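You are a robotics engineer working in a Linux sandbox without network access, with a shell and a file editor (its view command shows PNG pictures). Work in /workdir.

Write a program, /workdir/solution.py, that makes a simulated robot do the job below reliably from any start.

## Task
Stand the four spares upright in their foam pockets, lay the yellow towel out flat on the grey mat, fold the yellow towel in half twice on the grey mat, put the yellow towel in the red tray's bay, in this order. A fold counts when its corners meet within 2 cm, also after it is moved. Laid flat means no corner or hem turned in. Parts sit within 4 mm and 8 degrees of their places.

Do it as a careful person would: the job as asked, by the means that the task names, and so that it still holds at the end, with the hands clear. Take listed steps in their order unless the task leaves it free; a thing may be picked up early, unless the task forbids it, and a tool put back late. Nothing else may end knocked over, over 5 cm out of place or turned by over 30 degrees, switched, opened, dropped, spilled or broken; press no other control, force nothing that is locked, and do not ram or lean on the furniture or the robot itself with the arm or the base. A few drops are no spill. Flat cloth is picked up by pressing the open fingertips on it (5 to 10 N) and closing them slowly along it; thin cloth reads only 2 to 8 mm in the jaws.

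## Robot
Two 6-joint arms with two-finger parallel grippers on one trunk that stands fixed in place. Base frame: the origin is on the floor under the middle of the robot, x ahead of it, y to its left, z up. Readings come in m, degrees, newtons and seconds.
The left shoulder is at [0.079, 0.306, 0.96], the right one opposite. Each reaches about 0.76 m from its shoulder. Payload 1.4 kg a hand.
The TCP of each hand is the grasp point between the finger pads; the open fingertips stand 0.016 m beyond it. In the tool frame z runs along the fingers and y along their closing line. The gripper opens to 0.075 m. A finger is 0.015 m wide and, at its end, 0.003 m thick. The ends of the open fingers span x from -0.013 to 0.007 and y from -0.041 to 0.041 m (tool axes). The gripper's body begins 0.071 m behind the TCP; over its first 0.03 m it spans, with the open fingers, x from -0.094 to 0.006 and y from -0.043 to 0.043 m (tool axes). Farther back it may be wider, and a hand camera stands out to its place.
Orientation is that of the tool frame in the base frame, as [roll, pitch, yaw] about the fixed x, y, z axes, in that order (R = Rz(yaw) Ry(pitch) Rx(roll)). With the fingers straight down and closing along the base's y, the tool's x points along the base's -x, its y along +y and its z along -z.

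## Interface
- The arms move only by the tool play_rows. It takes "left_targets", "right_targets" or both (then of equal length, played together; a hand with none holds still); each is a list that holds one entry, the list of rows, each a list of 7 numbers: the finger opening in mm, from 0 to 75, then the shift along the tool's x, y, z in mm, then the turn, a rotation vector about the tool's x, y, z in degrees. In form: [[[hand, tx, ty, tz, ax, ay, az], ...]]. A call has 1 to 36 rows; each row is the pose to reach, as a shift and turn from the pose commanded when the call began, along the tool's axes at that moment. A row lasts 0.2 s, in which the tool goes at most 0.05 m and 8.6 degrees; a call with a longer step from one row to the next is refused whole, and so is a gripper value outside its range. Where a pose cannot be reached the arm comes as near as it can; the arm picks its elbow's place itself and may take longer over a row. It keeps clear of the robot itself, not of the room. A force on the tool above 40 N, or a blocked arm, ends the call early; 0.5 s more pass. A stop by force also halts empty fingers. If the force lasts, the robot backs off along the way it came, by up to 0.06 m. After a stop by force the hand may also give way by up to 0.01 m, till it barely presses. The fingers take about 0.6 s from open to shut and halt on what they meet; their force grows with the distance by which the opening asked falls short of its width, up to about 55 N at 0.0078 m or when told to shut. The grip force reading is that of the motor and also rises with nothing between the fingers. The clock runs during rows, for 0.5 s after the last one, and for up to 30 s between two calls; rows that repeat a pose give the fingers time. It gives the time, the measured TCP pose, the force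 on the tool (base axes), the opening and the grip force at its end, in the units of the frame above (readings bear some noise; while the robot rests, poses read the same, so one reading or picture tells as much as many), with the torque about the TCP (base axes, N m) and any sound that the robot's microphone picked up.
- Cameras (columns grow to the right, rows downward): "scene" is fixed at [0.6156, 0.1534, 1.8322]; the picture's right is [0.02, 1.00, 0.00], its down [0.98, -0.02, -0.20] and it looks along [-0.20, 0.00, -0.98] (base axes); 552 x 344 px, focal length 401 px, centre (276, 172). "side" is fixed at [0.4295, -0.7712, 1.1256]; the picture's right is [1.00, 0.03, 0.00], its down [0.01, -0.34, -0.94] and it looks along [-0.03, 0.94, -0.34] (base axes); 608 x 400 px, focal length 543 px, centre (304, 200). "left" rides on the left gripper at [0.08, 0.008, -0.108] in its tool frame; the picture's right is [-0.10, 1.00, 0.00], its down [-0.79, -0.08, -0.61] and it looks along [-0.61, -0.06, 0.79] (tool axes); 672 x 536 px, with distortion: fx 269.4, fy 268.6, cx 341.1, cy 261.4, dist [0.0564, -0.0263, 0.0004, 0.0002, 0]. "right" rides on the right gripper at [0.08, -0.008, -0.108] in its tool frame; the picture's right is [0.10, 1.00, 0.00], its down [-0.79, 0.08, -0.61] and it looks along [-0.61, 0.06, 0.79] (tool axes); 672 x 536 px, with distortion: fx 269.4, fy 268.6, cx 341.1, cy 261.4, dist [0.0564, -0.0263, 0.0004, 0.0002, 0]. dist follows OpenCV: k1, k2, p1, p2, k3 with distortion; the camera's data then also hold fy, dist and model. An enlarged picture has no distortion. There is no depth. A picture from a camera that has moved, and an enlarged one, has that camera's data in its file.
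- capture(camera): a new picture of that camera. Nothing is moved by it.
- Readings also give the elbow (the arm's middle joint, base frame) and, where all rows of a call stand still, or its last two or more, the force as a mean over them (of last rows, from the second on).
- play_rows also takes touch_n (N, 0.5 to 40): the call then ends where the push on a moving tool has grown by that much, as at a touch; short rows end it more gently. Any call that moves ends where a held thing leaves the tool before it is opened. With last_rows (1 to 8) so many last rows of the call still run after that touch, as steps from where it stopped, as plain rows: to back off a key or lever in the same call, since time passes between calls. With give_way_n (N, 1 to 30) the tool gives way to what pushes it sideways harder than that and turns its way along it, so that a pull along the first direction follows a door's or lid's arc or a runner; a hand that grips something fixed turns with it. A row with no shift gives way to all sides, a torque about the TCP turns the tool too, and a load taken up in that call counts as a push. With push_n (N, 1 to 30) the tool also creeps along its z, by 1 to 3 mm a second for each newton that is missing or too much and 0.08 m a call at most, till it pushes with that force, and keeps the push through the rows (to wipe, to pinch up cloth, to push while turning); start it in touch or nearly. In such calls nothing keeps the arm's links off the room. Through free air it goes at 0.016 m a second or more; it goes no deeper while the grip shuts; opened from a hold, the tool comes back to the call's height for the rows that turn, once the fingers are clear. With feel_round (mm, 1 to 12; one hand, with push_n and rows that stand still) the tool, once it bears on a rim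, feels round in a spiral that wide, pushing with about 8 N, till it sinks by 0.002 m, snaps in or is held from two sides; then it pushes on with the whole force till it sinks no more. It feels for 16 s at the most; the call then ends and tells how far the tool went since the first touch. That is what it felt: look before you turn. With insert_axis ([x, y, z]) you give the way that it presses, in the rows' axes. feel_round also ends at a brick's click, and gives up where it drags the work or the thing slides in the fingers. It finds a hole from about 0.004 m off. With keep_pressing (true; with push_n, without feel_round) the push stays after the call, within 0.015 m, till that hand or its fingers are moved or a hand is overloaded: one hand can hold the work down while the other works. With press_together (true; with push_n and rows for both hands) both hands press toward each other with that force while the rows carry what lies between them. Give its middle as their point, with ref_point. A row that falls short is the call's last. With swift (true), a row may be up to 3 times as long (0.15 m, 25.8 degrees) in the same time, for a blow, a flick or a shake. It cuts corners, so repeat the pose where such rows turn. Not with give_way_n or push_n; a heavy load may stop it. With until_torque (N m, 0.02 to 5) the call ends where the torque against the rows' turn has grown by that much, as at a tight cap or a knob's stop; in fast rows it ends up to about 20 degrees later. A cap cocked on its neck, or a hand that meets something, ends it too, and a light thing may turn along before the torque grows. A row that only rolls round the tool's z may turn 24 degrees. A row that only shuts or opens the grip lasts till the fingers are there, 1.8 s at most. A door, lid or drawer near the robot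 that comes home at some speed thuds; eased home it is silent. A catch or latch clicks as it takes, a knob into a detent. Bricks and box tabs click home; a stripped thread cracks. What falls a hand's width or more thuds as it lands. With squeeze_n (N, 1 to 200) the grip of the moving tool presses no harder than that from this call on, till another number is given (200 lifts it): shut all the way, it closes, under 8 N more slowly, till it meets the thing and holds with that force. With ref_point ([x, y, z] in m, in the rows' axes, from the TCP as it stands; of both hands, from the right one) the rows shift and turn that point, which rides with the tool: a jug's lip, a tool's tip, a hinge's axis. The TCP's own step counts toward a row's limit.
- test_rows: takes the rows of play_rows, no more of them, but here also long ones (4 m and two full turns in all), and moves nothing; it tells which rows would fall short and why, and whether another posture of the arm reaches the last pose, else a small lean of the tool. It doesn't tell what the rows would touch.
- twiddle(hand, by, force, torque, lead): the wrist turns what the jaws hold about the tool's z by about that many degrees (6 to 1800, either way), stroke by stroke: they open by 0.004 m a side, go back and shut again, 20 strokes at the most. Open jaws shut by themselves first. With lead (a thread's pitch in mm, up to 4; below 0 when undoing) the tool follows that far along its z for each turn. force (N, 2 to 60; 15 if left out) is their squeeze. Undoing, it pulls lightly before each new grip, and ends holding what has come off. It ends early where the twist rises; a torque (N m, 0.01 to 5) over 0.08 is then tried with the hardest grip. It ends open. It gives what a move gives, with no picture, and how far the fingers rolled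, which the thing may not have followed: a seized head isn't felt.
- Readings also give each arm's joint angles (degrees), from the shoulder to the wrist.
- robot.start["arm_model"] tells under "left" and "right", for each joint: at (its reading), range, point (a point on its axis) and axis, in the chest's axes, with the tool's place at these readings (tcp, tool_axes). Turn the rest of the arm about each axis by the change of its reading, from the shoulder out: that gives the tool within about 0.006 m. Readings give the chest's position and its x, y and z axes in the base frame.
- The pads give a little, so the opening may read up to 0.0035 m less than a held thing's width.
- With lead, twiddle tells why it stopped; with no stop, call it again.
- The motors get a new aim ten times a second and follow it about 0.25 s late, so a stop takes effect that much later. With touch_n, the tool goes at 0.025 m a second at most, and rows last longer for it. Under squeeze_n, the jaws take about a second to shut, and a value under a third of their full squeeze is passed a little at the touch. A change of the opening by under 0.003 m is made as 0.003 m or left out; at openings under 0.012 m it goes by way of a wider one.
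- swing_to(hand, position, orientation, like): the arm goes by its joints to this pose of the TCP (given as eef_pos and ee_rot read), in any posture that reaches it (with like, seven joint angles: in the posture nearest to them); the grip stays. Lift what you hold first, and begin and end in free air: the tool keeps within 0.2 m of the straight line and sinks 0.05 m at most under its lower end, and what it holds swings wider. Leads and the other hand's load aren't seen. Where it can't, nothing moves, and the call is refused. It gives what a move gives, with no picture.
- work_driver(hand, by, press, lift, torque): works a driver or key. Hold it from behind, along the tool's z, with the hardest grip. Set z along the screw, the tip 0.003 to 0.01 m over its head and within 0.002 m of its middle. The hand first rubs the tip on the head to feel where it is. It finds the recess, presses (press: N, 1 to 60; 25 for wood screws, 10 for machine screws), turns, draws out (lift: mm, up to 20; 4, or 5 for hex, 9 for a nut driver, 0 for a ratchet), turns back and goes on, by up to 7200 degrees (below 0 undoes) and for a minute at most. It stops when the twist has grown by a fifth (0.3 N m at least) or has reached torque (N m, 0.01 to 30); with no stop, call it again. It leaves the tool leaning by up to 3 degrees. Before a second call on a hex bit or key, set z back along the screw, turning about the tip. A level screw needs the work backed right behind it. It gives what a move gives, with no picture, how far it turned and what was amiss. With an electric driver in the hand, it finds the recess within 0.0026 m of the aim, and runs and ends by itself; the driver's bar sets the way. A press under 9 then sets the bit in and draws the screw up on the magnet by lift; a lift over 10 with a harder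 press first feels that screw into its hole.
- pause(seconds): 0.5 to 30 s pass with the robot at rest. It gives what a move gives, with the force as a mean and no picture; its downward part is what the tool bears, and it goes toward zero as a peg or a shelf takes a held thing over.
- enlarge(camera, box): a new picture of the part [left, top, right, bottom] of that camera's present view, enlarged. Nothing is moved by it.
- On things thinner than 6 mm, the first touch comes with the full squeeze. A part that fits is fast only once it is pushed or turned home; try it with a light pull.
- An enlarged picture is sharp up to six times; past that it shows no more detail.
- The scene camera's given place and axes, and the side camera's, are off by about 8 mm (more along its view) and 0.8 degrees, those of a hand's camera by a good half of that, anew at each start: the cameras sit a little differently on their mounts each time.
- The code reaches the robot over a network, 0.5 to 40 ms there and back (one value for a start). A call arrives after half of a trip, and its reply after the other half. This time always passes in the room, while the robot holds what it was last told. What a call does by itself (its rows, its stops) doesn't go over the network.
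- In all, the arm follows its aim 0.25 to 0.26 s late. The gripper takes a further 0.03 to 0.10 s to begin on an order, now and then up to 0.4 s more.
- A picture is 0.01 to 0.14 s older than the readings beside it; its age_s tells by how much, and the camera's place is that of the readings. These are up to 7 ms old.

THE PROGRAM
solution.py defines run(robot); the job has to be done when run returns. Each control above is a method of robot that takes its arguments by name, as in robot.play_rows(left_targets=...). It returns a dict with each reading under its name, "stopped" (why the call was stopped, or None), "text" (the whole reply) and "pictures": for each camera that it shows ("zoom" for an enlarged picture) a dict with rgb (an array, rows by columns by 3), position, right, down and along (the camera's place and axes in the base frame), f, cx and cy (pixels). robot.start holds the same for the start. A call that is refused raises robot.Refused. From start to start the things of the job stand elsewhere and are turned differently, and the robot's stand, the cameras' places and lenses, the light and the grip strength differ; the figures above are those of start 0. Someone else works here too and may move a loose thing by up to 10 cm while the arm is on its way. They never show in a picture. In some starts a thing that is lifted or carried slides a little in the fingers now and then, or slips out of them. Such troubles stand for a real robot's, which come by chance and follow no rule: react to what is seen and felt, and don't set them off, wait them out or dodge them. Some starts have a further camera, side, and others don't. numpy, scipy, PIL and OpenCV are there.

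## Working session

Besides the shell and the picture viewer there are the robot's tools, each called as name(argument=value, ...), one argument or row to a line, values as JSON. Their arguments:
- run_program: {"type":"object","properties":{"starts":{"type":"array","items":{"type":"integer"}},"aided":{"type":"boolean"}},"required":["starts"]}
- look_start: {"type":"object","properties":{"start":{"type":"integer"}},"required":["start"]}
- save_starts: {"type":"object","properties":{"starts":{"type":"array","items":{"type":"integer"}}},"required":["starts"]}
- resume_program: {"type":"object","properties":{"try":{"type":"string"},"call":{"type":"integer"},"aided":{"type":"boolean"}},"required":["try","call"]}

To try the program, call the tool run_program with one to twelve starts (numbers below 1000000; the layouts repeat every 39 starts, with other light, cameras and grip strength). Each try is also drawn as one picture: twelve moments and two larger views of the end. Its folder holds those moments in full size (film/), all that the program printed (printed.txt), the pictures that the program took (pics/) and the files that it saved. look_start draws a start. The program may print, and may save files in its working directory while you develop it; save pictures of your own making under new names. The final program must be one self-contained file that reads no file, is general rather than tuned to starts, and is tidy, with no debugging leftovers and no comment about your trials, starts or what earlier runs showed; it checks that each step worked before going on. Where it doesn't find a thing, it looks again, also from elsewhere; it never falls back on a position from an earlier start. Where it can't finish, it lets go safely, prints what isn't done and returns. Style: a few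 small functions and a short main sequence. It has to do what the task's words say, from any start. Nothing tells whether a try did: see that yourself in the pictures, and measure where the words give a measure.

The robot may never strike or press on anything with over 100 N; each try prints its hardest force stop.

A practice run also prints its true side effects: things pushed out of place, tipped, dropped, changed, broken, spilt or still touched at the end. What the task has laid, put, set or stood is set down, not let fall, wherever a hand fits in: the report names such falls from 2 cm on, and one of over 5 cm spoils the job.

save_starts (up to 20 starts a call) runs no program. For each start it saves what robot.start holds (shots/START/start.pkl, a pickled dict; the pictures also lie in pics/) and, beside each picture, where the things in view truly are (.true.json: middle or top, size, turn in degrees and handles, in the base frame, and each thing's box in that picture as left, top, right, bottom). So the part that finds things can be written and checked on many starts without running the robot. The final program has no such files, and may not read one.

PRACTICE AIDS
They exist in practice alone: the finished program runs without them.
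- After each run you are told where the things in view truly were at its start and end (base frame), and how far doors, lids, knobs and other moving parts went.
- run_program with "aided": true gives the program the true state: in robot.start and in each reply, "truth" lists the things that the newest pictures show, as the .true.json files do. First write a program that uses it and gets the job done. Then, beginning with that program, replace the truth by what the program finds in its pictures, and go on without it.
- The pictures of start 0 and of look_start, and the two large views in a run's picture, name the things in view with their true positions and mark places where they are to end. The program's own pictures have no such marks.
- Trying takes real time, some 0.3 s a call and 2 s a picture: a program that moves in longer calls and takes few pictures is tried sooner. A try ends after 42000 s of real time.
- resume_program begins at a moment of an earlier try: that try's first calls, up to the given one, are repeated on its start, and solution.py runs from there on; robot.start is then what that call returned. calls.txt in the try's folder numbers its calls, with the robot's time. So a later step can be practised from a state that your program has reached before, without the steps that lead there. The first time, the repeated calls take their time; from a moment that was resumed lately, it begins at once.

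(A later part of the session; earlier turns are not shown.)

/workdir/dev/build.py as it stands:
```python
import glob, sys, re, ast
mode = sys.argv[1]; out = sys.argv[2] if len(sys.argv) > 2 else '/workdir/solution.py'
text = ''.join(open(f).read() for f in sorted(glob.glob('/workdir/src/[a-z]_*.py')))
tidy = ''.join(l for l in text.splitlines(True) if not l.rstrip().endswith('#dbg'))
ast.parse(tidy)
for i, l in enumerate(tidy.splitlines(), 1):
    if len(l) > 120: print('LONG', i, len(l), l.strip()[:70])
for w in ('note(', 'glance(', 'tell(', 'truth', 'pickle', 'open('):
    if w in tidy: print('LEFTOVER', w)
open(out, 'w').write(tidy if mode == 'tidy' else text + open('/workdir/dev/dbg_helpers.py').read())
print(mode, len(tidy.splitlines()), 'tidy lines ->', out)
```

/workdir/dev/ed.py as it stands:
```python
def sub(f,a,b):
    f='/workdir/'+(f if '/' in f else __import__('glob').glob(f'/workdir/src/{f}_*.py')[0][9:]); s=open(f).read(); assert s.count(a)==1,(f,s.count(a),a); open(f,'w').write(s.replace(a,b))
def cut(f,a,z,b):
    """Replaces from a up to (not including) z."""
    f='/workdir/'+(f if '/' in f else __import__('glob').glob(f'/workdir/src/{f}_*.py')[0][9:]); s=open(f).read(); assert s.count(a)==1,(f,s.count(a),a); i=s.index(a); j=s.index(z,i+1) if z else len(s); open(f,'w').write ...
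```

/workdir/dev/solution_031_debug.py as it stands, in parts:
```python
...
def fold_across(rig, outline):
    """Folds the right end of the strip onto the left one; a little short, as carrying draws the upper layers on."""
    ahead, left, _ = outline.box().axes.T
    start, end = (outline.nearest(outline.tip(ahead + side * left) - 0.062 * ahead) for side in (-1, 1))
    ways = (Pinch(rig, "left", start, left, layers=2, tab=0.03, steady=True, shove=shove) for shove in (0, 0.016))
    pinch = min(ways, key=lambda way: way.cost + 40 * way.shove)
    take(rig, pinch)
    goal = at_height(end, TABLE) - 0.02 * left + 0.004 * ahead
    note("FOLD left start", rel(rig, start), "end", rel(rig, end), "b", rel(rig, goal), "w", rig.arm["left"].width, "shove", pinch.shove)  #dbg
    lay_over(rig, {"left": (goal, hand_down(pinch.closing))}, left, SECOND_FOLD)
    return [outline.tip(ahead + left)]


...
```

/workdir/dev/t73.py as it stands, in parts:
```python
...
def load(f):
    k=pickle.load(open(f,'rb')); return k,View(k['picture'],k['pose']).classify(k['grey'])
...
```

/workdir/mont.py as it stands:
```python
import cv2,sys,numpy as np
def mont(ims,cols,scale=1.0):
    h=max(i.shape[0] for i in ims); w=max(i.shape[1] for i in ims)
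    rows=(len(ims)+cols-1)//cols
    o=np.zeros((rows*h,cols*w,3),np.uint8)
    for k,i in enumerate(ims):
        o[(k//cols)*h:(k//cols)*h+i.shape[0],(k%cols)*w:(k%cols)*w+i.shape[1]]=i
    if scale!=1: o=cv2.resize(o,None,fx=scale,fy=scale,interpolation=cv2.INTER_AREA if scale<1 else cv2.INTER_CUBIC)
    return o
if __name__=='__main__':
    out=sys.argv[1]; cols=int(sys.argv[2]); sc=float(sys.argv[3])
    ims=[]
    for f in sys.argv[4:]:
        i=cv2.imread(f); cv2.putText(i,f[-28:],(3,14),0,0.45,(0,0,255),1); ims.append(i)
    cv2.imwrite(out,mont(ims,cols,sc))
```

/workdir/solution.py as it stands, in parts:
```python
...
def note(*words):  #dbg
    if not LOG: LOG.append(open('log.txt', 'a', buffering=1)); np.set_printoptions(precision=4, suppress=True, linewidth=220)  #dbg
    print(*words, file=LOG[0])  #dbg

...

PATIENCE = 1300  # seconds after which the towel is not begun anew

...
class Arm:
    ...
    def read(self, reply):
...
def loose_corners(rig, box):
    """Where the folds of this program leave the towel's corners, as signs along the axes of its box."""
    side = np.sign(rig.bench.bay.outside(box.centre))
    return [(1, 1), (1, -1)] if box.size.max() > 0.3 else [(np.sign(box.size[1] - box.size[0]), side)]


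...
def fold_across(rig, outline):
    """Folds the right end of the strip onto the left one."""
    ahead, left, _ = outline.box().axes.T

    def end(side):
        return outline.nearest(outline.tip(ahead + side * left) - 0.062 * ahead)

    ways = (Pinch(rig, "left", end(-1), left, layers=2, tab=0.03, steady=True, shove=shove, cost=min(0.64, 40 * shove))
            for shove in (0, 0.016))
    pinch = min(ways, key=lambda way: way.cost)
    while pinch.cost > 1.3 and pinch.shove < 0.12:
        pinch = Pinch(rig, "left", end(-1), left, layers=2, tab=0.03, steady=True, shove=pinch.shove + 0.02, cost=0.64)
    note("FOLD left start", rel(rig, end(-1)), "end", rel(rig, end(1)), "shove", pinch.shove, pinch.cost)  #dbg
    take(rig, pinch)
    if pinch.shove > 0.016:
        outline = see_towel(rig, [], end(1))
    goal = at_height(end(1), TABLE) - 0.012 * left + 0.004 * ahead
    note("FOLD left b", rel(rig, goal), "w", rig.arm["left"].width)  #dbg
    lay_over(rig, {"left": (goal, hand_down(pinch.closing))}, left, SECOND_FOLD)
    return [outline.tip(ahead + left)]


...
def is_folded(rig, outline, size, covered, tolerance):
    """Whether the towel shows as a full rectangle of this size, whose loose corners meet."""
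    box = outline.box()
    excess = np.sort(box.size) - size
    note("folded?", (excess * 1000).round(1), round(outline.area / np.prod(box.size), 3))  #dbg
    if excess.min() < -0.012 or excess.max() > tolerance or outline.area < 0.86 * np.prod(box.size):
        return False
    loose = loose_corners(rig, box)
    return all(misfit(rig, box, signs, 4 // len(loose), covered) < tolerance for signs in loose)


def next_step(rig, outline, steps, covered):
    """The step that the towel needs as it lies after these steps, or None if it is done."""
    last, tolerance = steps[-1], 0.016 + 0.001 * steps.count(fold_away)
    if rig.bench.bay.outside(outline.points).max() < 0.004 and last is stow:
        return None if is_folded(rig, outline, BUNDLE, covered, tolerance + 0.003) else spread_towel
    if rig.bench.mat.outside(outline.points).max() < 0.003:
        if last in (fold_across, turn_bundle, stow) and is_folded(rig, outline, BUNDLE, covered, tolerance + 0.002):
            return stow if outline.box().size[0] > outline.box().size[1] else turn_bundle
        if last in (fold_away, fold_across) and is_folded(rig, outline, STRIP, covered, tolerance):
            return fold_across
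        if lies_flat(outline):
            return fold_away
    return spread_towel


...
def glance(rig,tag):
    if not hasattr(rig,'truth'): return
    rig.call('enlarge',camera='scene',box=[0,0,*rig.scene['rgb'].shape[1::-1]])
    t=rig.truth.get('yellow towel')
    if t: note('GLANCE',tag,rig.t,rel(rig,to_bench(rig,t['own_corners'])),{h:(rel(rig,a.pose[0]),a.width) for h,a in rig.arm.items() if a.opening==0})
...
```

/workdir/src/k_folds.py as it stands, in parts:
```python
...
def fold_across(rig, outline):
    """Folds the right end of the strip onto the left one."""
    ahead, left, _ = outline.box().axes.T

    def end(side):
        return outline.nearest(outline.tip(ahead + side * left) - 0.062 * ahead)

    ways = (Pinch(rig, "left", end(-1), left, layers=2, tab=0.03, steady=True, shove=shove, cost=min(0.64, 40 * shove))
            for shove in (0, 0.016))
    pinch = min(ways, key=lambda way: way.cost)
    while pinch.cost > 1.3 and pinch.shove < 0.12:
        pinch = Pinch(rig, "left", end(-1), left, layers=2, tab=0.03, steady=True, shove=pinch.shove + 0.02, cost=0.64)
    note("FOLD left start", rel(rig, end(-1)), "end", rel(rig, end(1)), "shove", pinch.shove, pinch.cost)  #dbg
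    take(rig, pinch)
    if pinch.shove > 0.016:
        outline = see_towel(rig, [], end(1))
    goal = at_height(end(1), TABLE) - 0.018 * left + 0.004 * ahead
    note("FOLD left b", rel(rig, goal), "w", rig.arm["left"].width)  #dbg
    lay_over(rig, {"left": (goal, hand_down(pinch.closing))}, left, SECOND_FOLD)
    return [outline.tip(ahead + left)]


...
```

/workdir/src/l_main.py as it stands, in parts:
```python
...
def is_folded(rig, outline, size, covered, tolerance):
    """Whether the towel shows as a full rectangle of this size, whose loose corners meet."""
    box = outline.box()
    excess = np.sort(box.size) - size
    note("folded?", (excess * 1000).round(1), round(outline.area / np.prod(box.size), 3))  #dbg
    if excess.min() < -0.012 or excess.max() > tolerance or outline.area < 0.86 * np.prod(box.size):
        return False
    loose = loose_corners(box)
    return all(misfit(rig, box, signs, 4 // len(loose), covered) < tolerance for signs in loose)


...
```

```bash
cd /workdir; grep -n "ahead$" dev/src_027/k_folds.py dev/src_028/k_folds.py | grep -i "goal\|end"; grep -n "0.004 \* ahead\|0.015 \* left\|0.02 \* left" runs/027_start40/solution.py runs/030_start14/solution.py; for f in runs/027_*/log.txt runs/030_*/log.txt runs/034_*/log.txt; do awk -v f=$f '/^STEP/{s=$2} /^folded/{e=$0} /^MISFIT/ && $3==4 {print f, s, $5, $7, $10, e}' $f; done | sed 's/runs.//; s/.log.txt//' | sort -k2,2 -k3,3n | awk '{print}' | cut -c1-90
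```

```text
dev/src_027/k_folds.py:57:        goal = middle + (SIDE[hand] * (span / 2 + 0.002) + P["shear"]) * left - P["short1"][hand] * ahead
dev/src_027/k_folds.py:74:    goal = at_height(end, TABLE) - P["short2"] * left + P["aside2"] * ahead
dev/src_028/k_folds.py:57:        goal = middle + (SIDE[hand] * (span / 2 + 0.002) + P["shear"]) * left - P["short1"][hand] * ahead
dev/src_028/k_folds.py:74:    goal = at_height(end, TABLE) - P["short2"] * left + P["aside2"] * ahead
030_start14 fold_across 12 19 19 folded? [-2.2  4.5] 0.959
030_start8 fold_across 12 16 16 folded? [-4.5  4.5] 0.963
027_start40 fold_across 13 7 10 folded? [-4.7 -2.8] 0.941
027_start44 fold_across 13 17 17 folded? [-5.4  1.8] 0.955
030_start14 fold_across 13 19 19 folded? [6.3 2.6] 0.952
030_start15 fold_across 13 15 15 folded? [-2.3  1.7] 0.967
030_start20 fold_across 14 14 17 folded? [10.1  3.6] 0.897
030_start25 fold_across 15 17 17 folded? [-0.7  2.6] 0.951
027_start41 fold_across 16 18 18 folded? [ 2.4 -1.4] 0.938
027_start53 fold_across 16 17 17 folded? [-5.9  2.2] 0.957
034_start14 fold_across 16 15 15 folded? [1.5 5.5] 0.949
034_start0 fold_across 18 9 16 folded? [ 7.8 -1.3] 0.932
027_start42 fold_across 19 20 20 folded? [0.1 3.4] 0.94
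034_start13 fold_across 19 20 20 folded? [-2.5 -4. ] 0.955
027_start49 fold_across 21 23 23 folded? [0.4 5.3] 0.916
034_start2 fold_across 21 24 24 folded? [-3.7  8.3] 0.952
034_start12 fold_across 22 25 25 folded? [1.9 0.1] 0.906
034_start1 fold_across 28 28 28 folded? [-6.  11.6] 0.922
027_start48 fold_across 35 33 33 folded? [ 5.2 13.1] 0.92
027_start44 stow 13 8 8 folded? [-3.3 -0.1] 0.919
027_start53 stow 15 8 8 folded? [-0.1  2.1] 0.938
030_start8 stow 17 3 3 folded? [7.  0.6] 0.941
027_start40 stow 18 4 4 folded? [-0.3 -0. ] 0.92
030_start25 stow 19 11 11 folded? [0.4 2.6] 0.945
030_start15 stow 20 7 7 folded? [2.2 6.3] 0.928
030_start20 stow 24 8 8 folded? [5.6 0.5] 0.958
034_start0 stow 60 27 27 folded? [9.6 3.6] 0.93
030_start15 turn_bundle 8 11 11 folded? [-3.2 -0.3] 0.959
030_start8 turn_bundle 10 10 10 folded? [-4.3 -0.1] 0.963
027_start44 turn_bundle 11 16 16 folded? [-1.8  2.9] 0.966
030_start25 turn_bundle 14 18 18 folded? [-1.   4.3] 0.953
027_start53 turn_bundle 15 14 14 folded? [-5.3 -0.9] 0.958
034_start14 turn_bundle 15 10 10 folded? [ 2.3 -1.2] 0.956
027_start40 turn_bundle 16 10 10 folded? [-6.  -3.4] 0.939
034_start0 turn_bundle 19 9 9 folded? [ 6.6 -0.7] 0.936
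030_start20 turn_bundle 20 16 16 folded? [7.3 4.2] 0.909
```

```bash
cd /workdir; ls dev/t4[7-9].py dev/t5?.py dev/t6?.py | while read f; do echo "$f: $(head -1 $f | cut -c1-130)"; done; ls runs/031_start29/film | head; grep -l "own_corners" -r runs/031_start29 --include=*.json --include=*.txt | head; python - <<'E'
import pickle,glob,cv2,numpy as np,sys
sys.path[:0]=['/workdir']
from mont import mont
ims=[]
for d,n in (('031_start27',166),('031_start29',127),('031_start30',117),('031_start33',128),('031_start34',129),('031_start35',138)):
    k=pickle.load(open(f'runs/{d}/v{n:03d}_zoom.pkl','rb')); im=k['picture']['rgb'][...,::-1]; im=np.clip(im*min(3,230/np.percentile(im,99)),0,255).astype(np.uint8); cv2.putText(im,d,(3,14),0,0.5,(255,255,255),1); ims.append(im)
cv2.imwrite('v/a.png',mont(ims,3))
E
```

```text
dev/t47.py: import sys,pickle,glob,cv2,numpy as np,re
dev/t48.py: import sys,re,glob,ast,numpy as np
dev/t49.py: import sys,pickle,glob,cv2,numpy as np,re,ast
dev/t50.py: exec(open('/workdir/dev/cases.py').read())
dev/t51.py: exec(open('/workdir/dev/cases.py').read())
dev/t52.py: exec(open('/workdir/dev/cases.py').read()); cv2.setNumThreads(1)
dev/t53.py: # fold 1: cloth consumed by the pinch vs the final error
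dev/t54.py: # jumps of tray / board between kept views
dev/t55.py: # bench fit and coverage over saved starts
dev/t56.py: # bench fit on the parked captures of runs, and follow() on their wide views
dev/t57.py: exec(open('/workdir/dev/cases.py').read())
dev/t58.py: exec(open('/workdir/dev/lib.py').read())
dev/t59.py: exec(open('/workdir/dev/fake.py').read())
dev/t60.py: __name__='x'; exec(open('/workdir/dev/t21.py').read())
dev/t61.py: __name__='x'; exec(open('/workdir/dev/t21.py').read())
dev/t62.py: exec(open('/workdir/dev/t21.py').read().split("if __name__")[0])
dev/t63.py: exec(open('/workdir/dev/lib.py').read())
dev/t64.py: exec(open('/workdir/dev/lib.py').read())
dev/t65.py: exec(open('/workdir/dev/lib.py').read())
dev/t66.py: import glob,re,sys,numpy as np
dev/t67.py: exec(open('/workdir/dev/lib.py').read())
dev/t68.py: exec(open('/workdir/dev/lib.py').read())
dev/t69.py: exec(open('/workdir/dev/lib.py').read())
00_0s.png
01_26s.png
02_55s.png
03_79s.png
04_111s.png
05_142s.png
06_185s.png
07_238s.png
08_298s.png
09_353s.png
```

```bash
cd /workdir; grep -n "aside2" runs/027_start40/solution.py runs/030_start14/solution.py runs/030_start8/solution.py | cut -c1-260; grep -h "WALL\|PARAM" runs/027_*/log.txt runs/030_*/log.txt | cut -c1-220
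```

```text
WALL Thu Dec 31 02:13:33 2026 None {'gap': 0.007, 'press': 7.0, 'push': 3.0, 'scoop': 0.44, 'loose': 0.001, 'tab1': 0.018, 'shear': 0.004, 'short1': {'left': -0.003, 'right': 0.007}, 'away': ((0.004, 0.007), (0.008, 0.01
WALL Thu Dec 31 02:13:33 2026 None {'gap': 0.007, 'press': 7.0, 'push': 3.0, 'scoop': 0.44, 'loose': 0.001, 'tab1': 0.018, 'shear': 0.004, 'short1': {'left': -0.003, 'right': 0.007}, 'away': ((0.004, 0.007), (0.008, 0.01
WALL Thu Dec 31 02:14:20 2026 41 {'gap': 0.007, 'press': 7.0, 'push': 3.0, 'scoop': 0.44, 'loose': 0.001, 'tab1': 0.018, 'shear': 0.004, 'short1': {'left': -0.003, 'right': 0.007}, 'away': ((0.004, 0.007), (0.008, 0.016)
WALL Thu Dec 31 02:14:18 2026 None {'gap': 0.007, 'press': 7.0, 'push': 3.0, 'scoop': 0.44, 'loose': 0.001, 'tab1': 0.018, 'shear': 0.004, 'short1': {'left': -0.003, 'right': 0.007}, 'away': ((0.004, 0.007), (0.008, 0.01
WALL Thu Dec 31 02:13:32 2026 None {'gap': 0.007, 'press': 7.0, 'push': 3.0, 'scoop': 0.44, 'loose': 0.001, 'tab1': 0.018, 'shear': 0.004, 'short1': {'left': -0.003, 'right': 0.007}, 'away': ((0.004, 0.007), (0.008, 0.01
WALL Thu Dec 31 02:13:32 2026 None {'gap': 0.007, 'press': 7.0, 'push': 3.0, 'scoop': 0.44, 'loose': 0.001, 'tab1': 0.018, 'shear': 0.004, 'short1': {'left': -0.003, 'right': 0.007}, 'away': ((0.004, 0.007), (0.008, 0.01
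WALL Thu Dec 31 02:13:32 2026 48 {'gap': 0.007, 'press': 7.0, 'push': 3.0, 'scoop': 0.44, 'loose': 0.001, 'tab1': 0.018, 'shear': 0.004, 'short1': {'left': -0.003, 'right': 0.007}, 'away': ((0.004, 0.007), (0.008, 0.016)
WALL Thu Dec 31 02:14:17 2026 None {'gap': 0.007, 'press': 7.0, 'push': 3.0, 'scoop': 0.44, 'loose': 0.001, 'tab1': 0.018, 'shear': 0.004, 'short1': {'left': -0.003, 'right': 0.007}, 'away': ((0.004, 0.007), (0.008, 0.01
WALL Thu Dec 31 02:14:20 2026 None {'gap': 0.007, 'press': 7.0, 'push': 3.0, 'scoop': 0.44, 'loose': 0.001, 'tab1': 0.018, 'shear': 0.004, 'short1': {'left': -0.003, 'right': 0.007}, 'away': ((0.004, 0.007), (0.008, 0.01
WALL Thu Dec 31 02:14:20 2026 None {'gap': 0.007, 'press': 7.0, 'push': 3.0, 'scoop': 0.44, 'loose': 0.001, 'tab1': 0.018, 'shear': 0.004, 'short1': {'left': -0.003, 'right': 0.007}, 'away': ((0.004, 0.007), (0.008, 0.01
WALL Thu Dec 31 02:13:33 2026 None {'gap': 0.007, 'press': 7.0, 'push': 3.0, 'scoop': 0.44, 'loose': 0.001, 'tab1': 0.018, 'shear': 0.004, 'short1': {'left': -0.003, 'right': 0.007}, 'away': ((0.004, 0.007), (0.008, 0.01
WALL Thu Dec 31 02:14:19 2026 None {'gap': 0.007, 'press': 7.0, 'push': 3.0, 'scoop': 0.44, 'loose': 0.001, 'tab1': 0.018, 'shear': 0.004, 'short1': {'left': -0.003, 'right': 0.007}, 'away': ((0.004, 0.007), (0.008, 0.01
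WALL Thu Dec 31 07:14:31 2026 11 {'gap': 0.007, 'press': 7.0, 'push': 3.0, 'scoop': 0.44, 'loose': 0.001, 'tab1': {'left': 0.0195, 'right': 0.0155}, 'shear': 0.006, 'short1': {'left': -0.002, 'right': 0.0115}, 'away': ((
WALL Thu Dec 31 07:14:34 2026 14 {'gap': 0.007, 'press': 7.0, 'push': 3.0, 'scoop': 0.44, 'loose': 0.001, 'tab1': {'left': 0.0195, 'right': 0.0155}, 'shear': 0.006, 'short1': {'left': -0.002, 'right': 0.0115}, 'away': ((
WALL Thu Dec 31 07:13:50 2026 15 {'gap': 0.007, 'press': 7.0, 'push': 3.0, 'scoop': 0.44, 'loose': 0.001, 'tab1': {'left': 0.0195, 'right': 0.0155}, 'shear': 0.006, 'short1': {'left': -0.002, 'right': 0.0115}, 'away': ((
WALL Thu Dec 31 07:13:51 2026 18 {'gap': 0.007, 'press': 7.0, 'push': 3.0, 'scoop': 0.44, 'loose': 0.001, 'tab1': {'left': 0.0195, 'right': 0.0155}, 'shear': 0.006, 'short1': {'left': -0.002, 'right': 0.0115}, 'away': ((
WALL Thu Dec 31 07:14:34 2026 20 {'gap': 0.007, 'press': 7.0, 'push': 3.0, 'scoop': 0.44, 'loose': 0.001, 'tab1': {'left': 0.0195, 'right': 0.0155}, 'shear': 0.006, 'short1': {'left': -0.002, 'right': 0.0115}, 'away': ((
WALL Thu Dec 31 07:13:51 2026 23 {'gap': 0.007, 'press': 7.0, 'push': 3.0, 'scoop': 0.44, 'loose': 0.001, 'tab1': {'left': 0.0195, 'right': 0.0155}, 'shear': 0.006, 'short1': {'left': -0.002, 'right': 0.0115}, 'away': ((
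WALL Thu Dec 31 07:13:50 2026 24 {'gap': 0.007, 'press': 7.0, 'push': 3.0, 'scoop': 0.44, 'loose': 0.001, 'tab1': {'left': 0.0195, 'right': 0.0155}, 'shear': 0.006, 'short1': {'left': -0.002, 'right': 0.0115}, 'away': ((
WALL Thu Dec 31 07:14:31 2026 25 {'gap': 0.007, 'press': 7.0, 'push': 3.0, 'scoop': 0.44, 'loose': 0.001, 'tab1': {'left': 0.0195, 'right': 0.0155}, 'shear': 0.006, 'short1': {'left': -0.002, 'right': 0.0115}, 'away': ((
WALL Thu Dec 31 07:13:50 2026 46 {'gap': 0.007, 'press': 7.0, 'push': 3.0, 'scoop': 0.44, 'loose': 0.001, 'tab1': {'left': 0.0195, 'right': 0.0155}, 'shear': 0.006, 'short1': {'left': -0.002, 'right': 0.0115}, 'away': ((
WALL Thu Dec 31 07:13:50 2026 52 {'gap': 0.007, 'press': 7.0, 'push': 3.0, 'scoop': 0.44, 'loose': 0.001, 'tab1': {'left': 0.0195, 'right': 0.0155}, 'shear': 0.006, 'short1': {'left': -0.002, 'right': 0.0115}, 'away': ((
WALL Thu Dec 31 07:14:34 2026 61 {'gap': 0.007, 'press': 7.0, 'push': 3.0, 'scoop': 0.44, 'loose': 0.001, 'tab1': {'left': 0.0195, 'right': 0.0155}, 'shear': 0.006, 'short1': {'left': -0.002, 'right': 0.0115}, 'away': ((
WALL Thu Dec 31 07:14:31 2026 8 {'gap': 0.007, 'press': 7.0, 'push': 3.0, 'scoop': 0.44, 'loose': 0.001, 'tab1': {'left': 0.0195, 'right': 0.0155}, 'shear': 0.006, 'short1': {'left': -0.002, 'right': 0.0115}, 'away': ((0
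```

View /workdir/v/a.png

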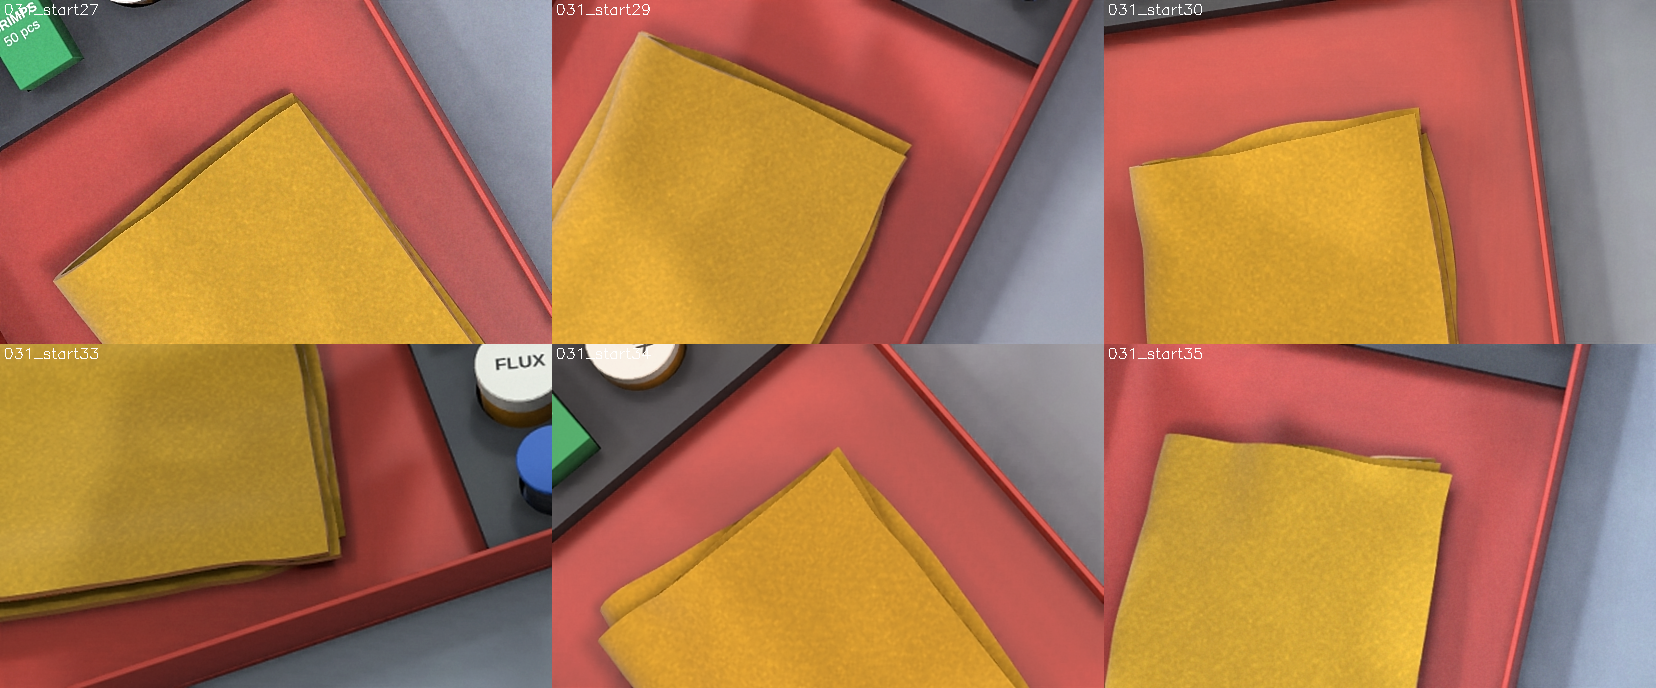

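```bash
cd /workdir; grep -h "WALL" runs/027_*/log.txt runs/030_*/log.txt | grep -o "'short2': [0-9.]*\|'aside2': [0-9.-]*" | sort | uniq -c; for r in 027_start40 030_start14; do grep -h WALL runs/$r/log.txt | cut -c200-600; done
```

```text
     12 'aside2': 0.005
     12 'aside2': 0.007
     24 'short2': 0.015
 0.007), (0.008, 0.016), (0.016, 0.035), (0.016, 0.06)), 'wide': 0.03, 'tolerance': 0.016, 'reach1': 0.235, 'arch1': ((0.2, 0.5), (0.5, 0.48), (0.78, 0.3), (0.93, 0.15)), 'lean1': 0.5, 'end1': 0.011, 'inset2': 0.062, 'tab2': 0.03, 'short2': 0.015, 'aside2': 0.007, 'reach2': 0.33, 'arch2': ((0.2, 0.3), (0.5, 0.5), (0.75, 0.38), (0.93, 0.14)), 'lean2': 0.95, 'end2': 0.019, 'inset3': 0.028, 'tab3': 0.
: 0.0115}, 'away': ((0.004, 0.007), (0.008, 0.016), (0.016, 0.035), (0.016, 0.06)), 'wide': 0.03, 'tolerance': 0.016, 'reach1': 0.235, 'arch1': ((0.2, 0.5), (0.5, 0.48), (0.78, 0.3), (0.93, 0.15)), 'lean1': 0.5, 'end1': 0.011, 'inset2': 0.062, 'tab2': 0.03, 'short2': 0.015, 'aside2': 0.005, 'reach2': 0.33, 'arch2': ((0.2, 0.3), (0.5, 0.5), (0.75, 0.38), (0.93, 0.14)), 'lean2': 0.95, 'end2': 0.019, 
```

```bash
cd /workdir; cat > /tmp/e2.py <<'E'
exec(open('dev/ed.py').read())
sub('k','- 0.018 * left + 0.004 * ahead','- 0.02 * left')
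sub('k','"""Folds the right end of the strip onto the left one."""','"""Folds the right end of the strip onto the left one; a little short, as carrying draws the upper layers on."""')
sub('l','''    """Whether the towel shows as a full rectangle of this size, whose loose corners meet."""''','''    """Whether the towel shows as a full rectangle of this size, whose loose corners meet.

    Corners that the fold has covered can lie far back only if the rectangle is too large."""''')
sub('l','''    loose = loose_corners(box)
''','''    loose, covered = loose_corners(box), covered if excess.max() > 0.004 else []
''')
sub('l','0.016 + 0.001 * steps.count(fold_away)','min(0.021, 0.0155 + 0.0015 * steps.count(fold_away))')
sub('a','PATIENCE = 1300','PATIENCE = 1400')
E
python /tmp/e2.py; python dev/build.py tidy; python dev/names.py solution.py; awk 'length>120' solution.py; grep -n "#" solution.py | grep -v "# ------" | cut -c1-150; cat dev/t5.py | head -60
```

```text
tidy 2105 tidy lines -> /workdir/solution.py
unused globals ['run']
unused attributes []
17:# Sizes in metres.
27:PATIENCE = 1400  # seconds after which the towel is not begun anew
362:SLACK = np.radians([0.3, 1.32, 0.95, 0.8, 0.5, 0.5]) + BACKLASH  # how far a joint trails its command
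363:STIFFNESS = np.array([80.0, 80.0, 80.0, 10.0, 10.0, 10.0])       # N m per radian
364:CAMERA = np.array([0.087, 0.0, -0.133])                          # in tool axes, from the fingertips
376:        # An arm that is truly bent further than it reads cannot stretch its elbow and wrist as far.
429:        # Errors of the six joints, of the base's pose and of the camera's mount.
437:        self.leftmost = 0.52  # how far the joints may go toward the wall, until the bench has been seen
791:WEAK_FIT, FAIR_FIT, GOOD_FIT = 0.55, 0.85, 1.3  # of at most 2
793:LIGHT = WHITE | UNSEEN << 2  # white, or any dull tone where it is in the shade
794:POSTURES = ((0, 0), (0.26, 1), (0.4, 1), (np.pi / 2, 0), (np.pi / 2, 1), (np.pi, 0))  # lean, and whether it may vary
1150:# The toe's way into a pocket: how far it is ahead of its place and above the foam, and the spare's lean.
1519:INSET = 0.014           # how far from a corner its hem is pinched
1520:PRESS, PUSH = 7.0, 3.0  # newtons, down on the cloth and along it
1731:APART = 0.26  # the least distance at which the hands work together
1907:# A fold's way: its length, its points as shares of that along and up, and the hand's last lean and height.
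exec(open('/workdir/dev/fake.py').read())
RealOutline=Outline; SH=[None]
class V:
    def project(s,p): return p
    def holds(s,p,m): return np.array([True])
def Outline(view,height=0,near=None):
    P=SH[0]; P=np.array(P() if callable(P) else P); P=np.c_[P[:,:2],np.full(len(P),TABLE+LAYER)]; o=RealOutline.__new__(RealOutline); ring=np.vstack([P,P[:1]])
    a=np.cross(P,np.roll(P,-1,0))[:,2].sum()/2; ring=ring[::int(np.sign(a))]; o.area=abs(a); o.view=V(); o.bulk=lambda p:0
    way=np.r_[0,np.cumsum(np.linalg.norm(np.diff(ring,axis=0),axis=1))]; o.points=np.transpose([np.interp(np.arange(0,way[-1],0.002),way,c) for c in ring.T]); o.centre=o.points.mean(0); o.exposure=lambda c,e:np.random.rand(); return o
def glance(*a): pass
Pinch.check=lambda s,v:None
spans=[]
def kite():
    h=[h for h in HANDS if holds_cloth(rig.arm[h])][0]; sg=SIDE[h]; tip=rig.arm[h].pose[0][:2]-0.3*unit([0.22,0.26*sg])
    return tip+np.array([(0,0),(0,.1),(.1,.2),(.15,.15),(.1,0)])*[1,sg]
gap0=Line.gap
def gap(s):
    if not hasattr(s,'lim'): s.lim=spans.pop(0)
    return min(gap0(s),s.lim)
Line.gap=gap
tu=take_upper_flap
def take_upper_flap(rig,line):
    SH[0]=w+np.array([(.06,-.22),(.06,.22),(-.15,.07),(-.1,.0),(-.15,-.07)]); return tu(rig,line)
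tl=take_lowest_corner
def take_lowest_corner(rig,h):
    SH[0]=kite; return tl(rig,h)
def fa(rig,o):
    SH[0]=Rect(S,0.02,(.14,.378)).corners(); fold_away(rig,o)
for k in map(int,sys.argv[2:]):
    rig=fake_rig(k); 
    for sp in rig.spares: sp.pose=sp.seat(rig.bench.foam.pose)
    rig.terrain=Terrain(rig.bench,rig.spares).including(rig.spares); M=rig.bench.mat.centre[:2]; W=work_centre(rig); w=W[:2]; print('=====',k,M,W)
    S=W.copy(); S[0]=max(.24,M[0]-.27)+.13
    spans[:]=[0.23,0.46,0.35,0.35]; low=[0]; play=rig.play
    def pl(paths,*a,**kw):
        for h,path in paths.items():
            for q in path:
                pose=rig.arm[h].true.pose(q)[0]; g=rig.terrain.gaps(placed(pose,hand_points(round(max(.008,rig.arm[h].opening),3)))); 
                if g.min()<-0.008 and g.min()<low[0]-0.003: low[0]=g.min(); print('  COLLIDES',h,pose[0],round(g.min(),3))
        return play(paths,*a,**kw)
    rig.play=pl
    steps=((M+np.array([(-.028,-.164),(-.02,-.09),(0.02,0),(0,.08),(-.1,.07),(-.12,0),(-.1,-.15)]),spread_towel),(Rect(W,0.2,(.275,.37)).corners(),spread_towel),(Rect(W,0.02,(.28,.378)).corners(),fa),(Rect(S,0.02,(.14,.378)).corners(),fold_across),
      (Rect(S+(0,.094,0),0.02,(.14,.19)).corners(),turn_bundle),(Rect([max(.27,M[0]-.21)+.097,M[1]-.105,0],0.02,(.19,.14)).corners(),stow))
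    for shape,f in steps[int(sys.argv[1]):]:
        try:
            SH[0]=shape; low[0]=0; f(rig,see_towel(rig)); a=rig.arm; print('   end tilt',[np.degrees(np.arcsin(a[h].pose[1][:2,2])).round() for h in HANDS])
        except Trouble as e: print('END',e)
    print('time',rig.t)
```

```bash
cd /workdir; cat src/g_spare_moves.py
```

```text
# ---------------------------------------------------------------- moving the spares

# The toe's way into a pocket: how far it is ahead of its place and above the foam, and the spare's lean.
WAY_IN = ((-0.004, 0.007, 0.17), (-0.004, -0.0055, 0.17), (0.007, -0.0055, 0.17), (0.007, -0.0065, 0.12),
          (0.007, -0.0075, 0.07), (0.005, -0.0085, 0.025), (0.003, -0.0105, 0), (0, -0.018, 0))


def places_to_look(rig, spare, last, wide):
    """Where a spare may be: where it last was, then where scene views of the board and beyond suggest."""
    others, bench = [s.pose[0] for s in rig.spares if s.pose], rig.bench
    if last:
        yield last[0]
    for centre in (bench.board.centre, None, bench.mat.centre, bench.tray.centre):
        view = wide if centre is None else rig.overview(centre, 0.23)
        yield from spare.sightings(view, rig.terrain, others)[:4]


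def misses(rig, point):
    """How often a hand has come to this point in vain since the last time that one took something."""
    return sum(norm(point - missed) < 0.025 for missed in rig.missed)


def best_fit(rig, spare, looks, least):
    """The pose that fits best in these looks: views, each with a place and the way in which the top may point."""
    best, others = (least, None), [other.pose[0] for other in rig.spares if other.pose]
    for view, near, top in looks:
        score, pose = spare.seek(view, rig.terrain, near, top)
        if pose and all(norm(pose[0] - other) > 0.022 for other in others):
            best = max(best, (score - 0.2 * min(3, misses(rig, pose[0])), pose), key=first)
        if best[0] > GOOD_FIT:
            break
    return best[1]


def scene_looks(rig, places):
    """Close scene views of these places; a spare that lies there has mostly toppled away from the board's middle."""
    board, tried = rig.bench.board, []
    for near in places:
        if all(norm(near - place) > 0.01 for place in tried):
            tried.append(near)
            middle = board.point(np.clip(board.local(near)[0], -0.1, 0.1), 0)
            yield rig.overview(near, 0.07), near, unit(Z + unit(at_height(near - middle, 0)))


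def hand_looks(rig, spare):
    """Views from the hands at a few places above the bench, where they may show the spare."""
    for hand, ahead, aside in (("left", 0.3, 0.1), ("left", 0.3, -0.15), ("right", 0.3, 0.15), ("right", 0.3, -0.1)):
        rig.park([OTHER[hand]])
        rig.travel({hand: (at_height(rig.arm[hand].base + [ahead, aside, 0], 1.0), hand_down(Y))})
        view = rig.look(hand)
        for near in spare.sightings(view, rig.terrain, [other.pose[0] for other in rig.spares if other.pose]):
            yield view, near, Z


def survey(rig):
    """Maps the bench and finds the spares; returns those that are not in their pockets."""
    rig.park()
    bench, wide = rig.bench, rig.overview(rig.bench.mat.centre, 0.5)
    bench.follow(wide)
    close, last = rig.overview(bench.foam.centre, 0.13), {spare: spare.pose for spare in rig.spares}
    for spare in rig.spares:
        spare.seated = spare.seated and spare.shows_at(close, spare.seat(bench.foam.pose))
        spare.pose = spare.seat(bench.foam.pose) if spare.seated else None
    (centre, R), _ = fit_foam(close, bench, rig.spares, spread(0.003, 0.003, 1e-4, 1e-4, 1e-4, 0.01))
    note("survey foam", ((centre - bench.foam.centre) * 1000).round(1), round(_, 2))  #dbg
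    bench.tray = Rect(at_height(centre - FOAM_SHIFT * R[:, 0], TRAY_RIM), bearing(R[:, 0]), TRAY_SIZE)
    rig.terrain = Terrain(bench, rig.spares)
    rig.terrain.heap_up(wide, YELLOW, 0.075)
    rig.terrain.heap_up(wide, NAVY, 0.14)
    for least, spare in itertools.product((FAIR_FIT, WEAK_FIT), rig.spares):
        looks = scene_looks(rig, places_to_look(rig, spare, last[spare], wide))
        spare.pose = spare.pose or best_fit(rig, spare, looks, least)
    for spare in rig.spares:
        spare.pose = spare.pose or best_fit(rig, spare, hand_looks(rig, spare), WEAK_FIT)
    tell(rig, "survey")  #dbg
    return [spare for spare in rig.spares if not spare.seated]


def close_look(rig, hand, centre, radius=0.055):
    return rig.enlarge(hand, rig.look(hand), centre, radius)


def way_up(pose, height):
    """The pose of a hand that is drawn back by this much, upward between the planes of its fingers."""
    closing = pose[1][:, 1]
    return pose[0] + height * unit(Z - closing[2] * closing), pose[1]


def viewpoint(rig, spare):
    """The nearer hand and a pose well above the spare, for a closer look where no way to take it is known."""
    hand = min(HANDS, key=lambda h: norm(rig.arm[h].base - spare.pose[0]))
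    out = unit(at_height(spare.pose[0] - rig.arm[hand].base, 0))
    return hand, (spare.pose[0] + 0.05 * Z - 0.02 * out, hand_down(np.cross(Z, out)))


def approach(rig, spare):
    """Brings a hand above the spare and looks at it until the plan holds; returns the move."""
    move = plan_move(rig, spare)
    rig.missed.append(spare.pose[0])
    for _ in range(4):
        hand, aimed = (move.hand, compose(spare.pose, move.grasp)) if move else viewpoint(rig, spare)
        rig.park([OTHER[hand]])
        rig.arm[hand].opening = move.opening if move else 0.075
        rig.travel({hand: way_up(aimed, 0.05)})
        if not spare.find_again(close_look(rig, hand, spare.pose[0]), rig.terrain):
            break
        tell(rig, "approach", spare)  #dbg
        move = plan_move(rig, spare, near=hand)
        if not move:
            raise Trouble(f"the {spare.name} cannot be taken where it lies")
        goal = compose(spare.pose, move.grasp)
        if move.hand == hand and norm(goal[0] - aimed[0]) < 0.015 and norm(goal[1] - aimed[1]) < 0.6:
            return move
    raise Trouble(f"the {spare.name} is not where it was seen")


def holds_spare(arm):
    return arm.opening == 0 and arm.width > 0.02


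def look_at_hold(move, radius=0.055):
    """Measures how the spare sits in the fingers, where it may have slid or swung; returns the view."""
    arm, spare = move.arm, move.spare
    if not holds_spare(arm):
        raise Trouble(f"the {spare.name} is not in the fingers")
    view = close_look(move.rig, move.hand, compose(arm.pose, inverse(move.grasp))[0], radius)
    expected = compose(arm.pose, inverse(move.grasp))
    _, spare.pose = spare.find_in_hand(view, move.rig.terrain, expected, arm.pose)
    move.grasp, move.width = compose(inverse(spare.pose), arm.pose), arm.width
    note("   hold", round(_, 2), (arm.pose[1].T @ (spare.pose[0] - expected[0]) * 1000).round(1), np.degrees(arm.pose[1].T @ angle_of(spare.pose[1] @ expected[1].T)).round(1), arm.width); tell(move.rig, "hold", spare)  #dbg
    return view


def pick_up(move):
    rig, hand, goal = move.rig, move.hand, compose(move.spare.pose, move.grasp)
    rig.move({hand: [way_up(goal, 0.025), goal]}, step=0.015, opening=move.opening)
    rig.settle({hand: goal}, 0.006)
    if (move.arm.pose[0] - goal[0])[2] > 0.009:
        raise Trouble(f"the fingers did not get round the {move.spare.name}")
    rig.grip([hand], 0.0, squeeze_n=move.spare.squeeze)
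    move.grasp = compose(inverse(move.spare.pose), move.arm.pose)
    move.grasp[0][:] -= move.grasp[1][:, 1] * (move.grasp[1][:, 1] @ move.grasp[0])
    rig.lift([hand], 0.022, step=0.012)
    look_at_hold(move)
    if placed(inverse(move.grasp), move.spare.hull[:-1])[:, 2].min() > -0.006:
        raise Trouble(f"the {move.spare.name} has slid to the fingertips")
    rig.missed.clear()


def release(move, play):
    move.rig.grip([move.hand], min(0.075, move.arm.width + play))
    move.rig.lift([move.hand], 0.05, step=0.02)


def set_down(move):
    """Sets the spare down on a clear place, and looks how it has come to rest."""
    rig, hand, spare = move.rig, move.hand, move.spare
    if not move.has_target():
        raise Trouble(f"there is no place for the {spare.name} as it is held")
    rig.move({hand: move.route()}, step=0.033)
    look_at_hold(move)
    goal = compose(move.target, move.grasp)
    rig.move({hand: [raised(goal, 0.008), raised(goal, -0.002)]}, step=0.008)
    if (move.arm.pose[0] - goal[0])[2] > 0.002:
        rig.move({hand: raised(goal, -0.004)})
    spare.pose = compose(move.arm.pose, inverse(move.grasp))
    release(move, 0.014)
    spare.find_again(close_look(rig, hand, spare.pose[0]), rig.terrain)
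    tell(rig, "released", spare)  #dbg


def way_in(move, foam, toe):
    """Poses of the hand that lean the spare over a point of its foot's edge, the toe, dip that into the pocket,
    slide it against the pocket's wall, stand the spare up about it and push it home."""
    spare, poses = move.spare, []
    centre, R = compose(spare.seat(foam), (0 * Z, move.rig.bench.foam.axes.T @ move.target[1]))
    pivot, axis = centre + R @ (toe - spare.size[2] / 2 * Z), R @ np.cross(Z, unit(toe / spare.size ** 2))
    for ahead, up, lean in WAY_IN:
        shift = (FOAM_TOP - POCKET_FLOOR + up) * Z + ahead * R @ (2 * toe / spare.size)
        poses.append(compose(shifted((centre, R), np.r_[shift, lean * axis], pivot), move.grasp))
    return poses


def toes(move):
    """The points of the foot's edge with which the hand can lead the spare in, the farthest from the arm first."""
    found, inward = [], unit(at_height(move.arm.base - move.target[0], 0))
    for toe in section(move.spare.size)[4::8] if not move.spare.round else section(move.spare.size)[::4]:
        dipped = way_in(move, move.rig.bench.foam.pose, toe)[1]
        if move.room(dipped, move.width, 0.002) > -0.002 and move.arm.reaches(dipped, 0.035):
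            found.append((inward @ move.target[1] @ unit(toe), toe))
    return [toe for _, toe in sorted(found, key=first)]


def see_foam(move):
    """The foam's pose, from a view that also shows how the spare is held."""
    view = look_at_hold(move, 0.075)
    foam, share = fit_foam(view, move.rig.bench, move.rig.spares, spread(0.003, 0.003, 0.001, 0.003, 0.003, 0.008))
    note("   line", round(share, 2), round(view.share(move.rig.bench.foam, RED | WOOD), 2), "foam", ((foam[0] - move.rig.bench.foam.centre) * 1000).round(1))  #dbg
    if share < 0.15 or view.share(move.rig.bench.foam, RED | WOOD) > 0.15:
        raise Trouble("the foam is not where it was seen")
    return foam


def insert(move):
    """Leads the spare into its pocket and lets go once it is felt and seen to stand there; tells whether it does."""
    rig, hand, spare = move.rig, move.hand, move.spare
    for attempt in range(4):
        choices = toes(move)[:3] if move.has_target() else []
        if not choices:
            break
        toe = choices[attempt % len(choices)]
        rig.move({hand: move.route() + way_in(move, rig.bench.foam.pose, toe)[:1]}, step=0.033)
        way = way_in(move, see_foam(move), toe)
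        before = move.grasp  #dbg
        rig.move({hand: way}, step=0.003)
        foam = see_foam(move)
        trial_report(move, foam, toe, way, before, len(choices))  #dbg
        if (move.arm.pose[0] - way[-1][0])[2] < 0.0095 and spare.is_sunk(foam):
            release(move, 0.009)
            spare.seated = True
            return True
        rig.lift([hand], 0.028, step=0.01)
    return False


def seat_spare(rig, spare):
    """Moves the spare, from one hand to the other and upright as needed, until it stands in its pocket."""
    for _ in range(6):
        if not spare.pose:
            break
        move = approach(rig, spare)
        try:
            pick_up(move)
            if move.aim == "pocket":
                if insert(move):
                    return
                move.aim = "stand"
            set_down(move)
        except Trouble:
            abandon(move)
            raise
    raise Trouble(f"the {spare.name} did not get to its pocket")


def abandon(move):
    """Sets a spare that is still held down on what lies under it, and takes the hand away."""
    if holds_spare(move.arm):
        points = placed(compose(move.arm.pose, inverse(move.grasp)), move.spare.hull)
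        with contextlib.suppress(Trouble):
            move.rig.lift([move.hand], -move.ground.gaps(points).min(), step=0.008)
    release(move, max(0.01, move.width - move.arm.width))


def stand_spares(rig):
    """Stands every spare in its pocket; tells whether they all are."""
    tries = dict.fromkeys(rig.spares, 0)

    def order(spare):
        in_the_way = spare.pose and spare.pose[0][1] < rig.bench.mat.centre[1] + 0.1
        return spare.pose is None, tries[spare] // 2, not in_the_way

    for _ in range(24):
        try:
            loose = survey(rig)
            if not loose or min(tries[spare] for spare in loose) > 6 or rig.t > PATIENCE + 300:
                return not loose
            for spare in sorted(loose, key=order):
                tries[spare] += 1
                seat_spare(rig, spare)
        except Trouble as trouble:
            print("Trying again:", trouble)
            note("TROUBLE", rig.t, trouble)  #dbg
    return False
```

```bash
cd /workdir; sed -i 's/^def take_upper_flap(rig,line):/def take_upper_flap(rig,line,newer):/; s/return tu(rig,line)/return tu(rig,line,newer)/' dev/t5.py; (timeout 500 python dev/t5.py 0 26 14 2>&1 | grep -v "^   t=\|^   grip\|^   held\|^pinch\|^FOLD\|^TOWEL\|lean" | cut -c1-150 > /tmp/a.txt &  timeout 500 python dev/t5.py 2 31 0 13 2>&1 | grep -v "^   t=\|^   grip\|^   held\|^pinch\|^FOLD\|^TOWEL\|lean" | cut -c1-150 > /tmp/b.txt; wait); cat /tmp/a.txt /tmp/b.txt
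```

```text
===== 26 [ 0.54  -0.015] [0.4725 0.0095 0.735 ]
  COLLIDES right [ 0.4973 -0.1698  0.7206] -0.015
trail 0.46 0.3 0.0
stretch 0.306 0.23 [np.float64(94.0), np.float64(89.0)]
trail 0.46 0.291 0.0
stretch 0.461 0.46 [np.float64(104.0), np.float64(85.0)]
hems [ 0.535 -0.219  0.79 ] [(0.42, [0.323, 0.079]), (0.5, [0.323, -0.06])]
hems [0.5352 0.2405 0.7899] [(0.94, [0.323, 0.079]), (0.13, [0.323, -0.06])]
hems [0.5352 0.2405 0.7899] [(0.1, [0.323, 0.079]), (0.13, [0.323, -0.06])]
stretch 0.37 0.35 [np.float64(180.0), np.float64(180.0)]
   end tilt [array([ 7., -1.]), array([11.,  4.])]
stretch 0.373 0.35 [np.float64(0.0), np.float64(180.0)]
   end tilt [array([10., -3.]), array([11.,  4.])]
   end tilt [array([-11.,  -4.]), array([-11.,   4.])]
  COLLIDES left [ 0.4028 -0.149   0.7323] -0.013
  COLLIDES left [ 0.4097 -0.077   0.7219] -0.021
  COLLIDES left [ 0.4095 -0.0667  0.7219] -0.025
  COLLIDES left [ 0.3932 -0.0355  0.6993] -0.042
   end tilt [array([  1., -54.]), array([ 0., -0.])]
   end tilt [array([-0.,  0.]), array([ 0., -0.])]
   end tilt [array([ 0., -0.]), array([15.,  0.])]
time 261.0
===== 14 [0.39  0.235] [0.4375 0.2505 0.735 ]
trail 0.46 0.291 0.0
  COLLIDES right [0.3081 0.1936 0.7087] -0.029
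stretch 0.318 0.23 [np.float64(102.0), np.float64(180.0)]
trail 0.46 0.3 0.0
stretch 0.476 0.46 [np.float64(94.0), np.float64(89.0)]
hems [0.5    0.4789 0.79  ] [(0.64, [0.288, 0.32]), (0.86, [0.288, 0.181])]
hems [0.5   0.022 0.79 ] [(0.99, [0.288, 0.32]), (0.44, [0.288, 0.181])]
hems [0.5   0.022 0.79 ] [(0.3, [0.288, 0.32]), (0.72, [0.288, 0.181])]
stretch 0.372 0.35 [np.float64(0.0), np.float64(0.0)]
   end tilt [array([0., 0.]), array([17., 13.])]
  COLLIDES right [0.3369 0.0471 0.7222] -0.013
stretch 0.37 0.35 [np.float64(0.0), np.float64(180.0)]
   end tilt [array([0., 0.]), array([23., 20.])]
  COLLIDES right [0.3069 0.0643 0.7234] -0.012
   end tilt [array([-17.,   3.]), array([-3., 23.])]
  COLLIDES left [0.3798 0.1033 0.7293] -0.009
   end tilt [array([  9., -45.]), array([ 0., -0.])]
   end tilt [array([ 1., -0.]), array([ 0., -0.])]
  COLLIDES right [0.3092 0.1513 0.7258] -0.013
   end tilt [array([ 0., -0.]), array([15.,  8.])]
time 280.4
===== 31 [ 0.54  -0.015] [0.4725 0.     0.735 ]
   end tilt [array([-11.,  -5.]), array([-12.,   4.])]
  COLLIDES left [ 0.4029 -0.1583  0.7319] -0.014
  COLLIDES left [ 0.4097 -0.0866  0.7216] -0.021
  COLLIDES left [ 0.4095 -0.0764  0.7216] -0.025
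  COLLIDES left [ 0.3936 -0.0459  0.6988] -0.042
   end tilt [array([  1., -54.]), array([ 0., -0.])]
   end tilt [array([-0.,  0.]), array([ 0., -0.])]
   end tilt [array([ 0., -0.]), array([15.,  0.])]
time 116.3
===== 0 [0.54  0.185] [0.4725 0.208  0.735 ]
  COLLIDES right [0.3399 0.0226 0.7245] -0.011
   end tilt [array([-13.,   2.]), array([-2., 20.])]
  COLLIDES left [0.4085 0.0637 0.7265] -0.012
   end tilt [array([  7., -48.]), array([ 0., -0.])]
   end tilt [array([ 0., -0.]), array([ 0., -0.])]
  COLLIDES right [0.3673 0.1092 0.726 ] -0.012
   end tilt [array([ 0., -0.]), array([15.,  0.])]
time 116.3
===== 13 [0.54  0.085] [0.4725 0.0947 0.735 ]
   end tilt [array([-13.,  -1.]), array([-8., 10.])]
  COLLIDES left [ 0.3956 -0.0378  0.7219] -0.018
   end tilt [array([  1., -54.]), array([ 0., -0.])]
   end tilt [array([-0.,  0.]), array([ 0., -0.])]
   end tilt [array([ 0., -0.]), array([15.,  0.])]
time 117.1
```

```bash
cd /workdir; cp -r src dev/src_035; python dev/build.py tidy; cp solution.py dev/solution_035_tidy.py; python -c "import ast;ast.parse(open('solution.py').read())"; grep -c "note(\|glance(\|open(" solution.py
```

```text
tidy 2105 tidy lines -> /workdir/solution.py
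0
```

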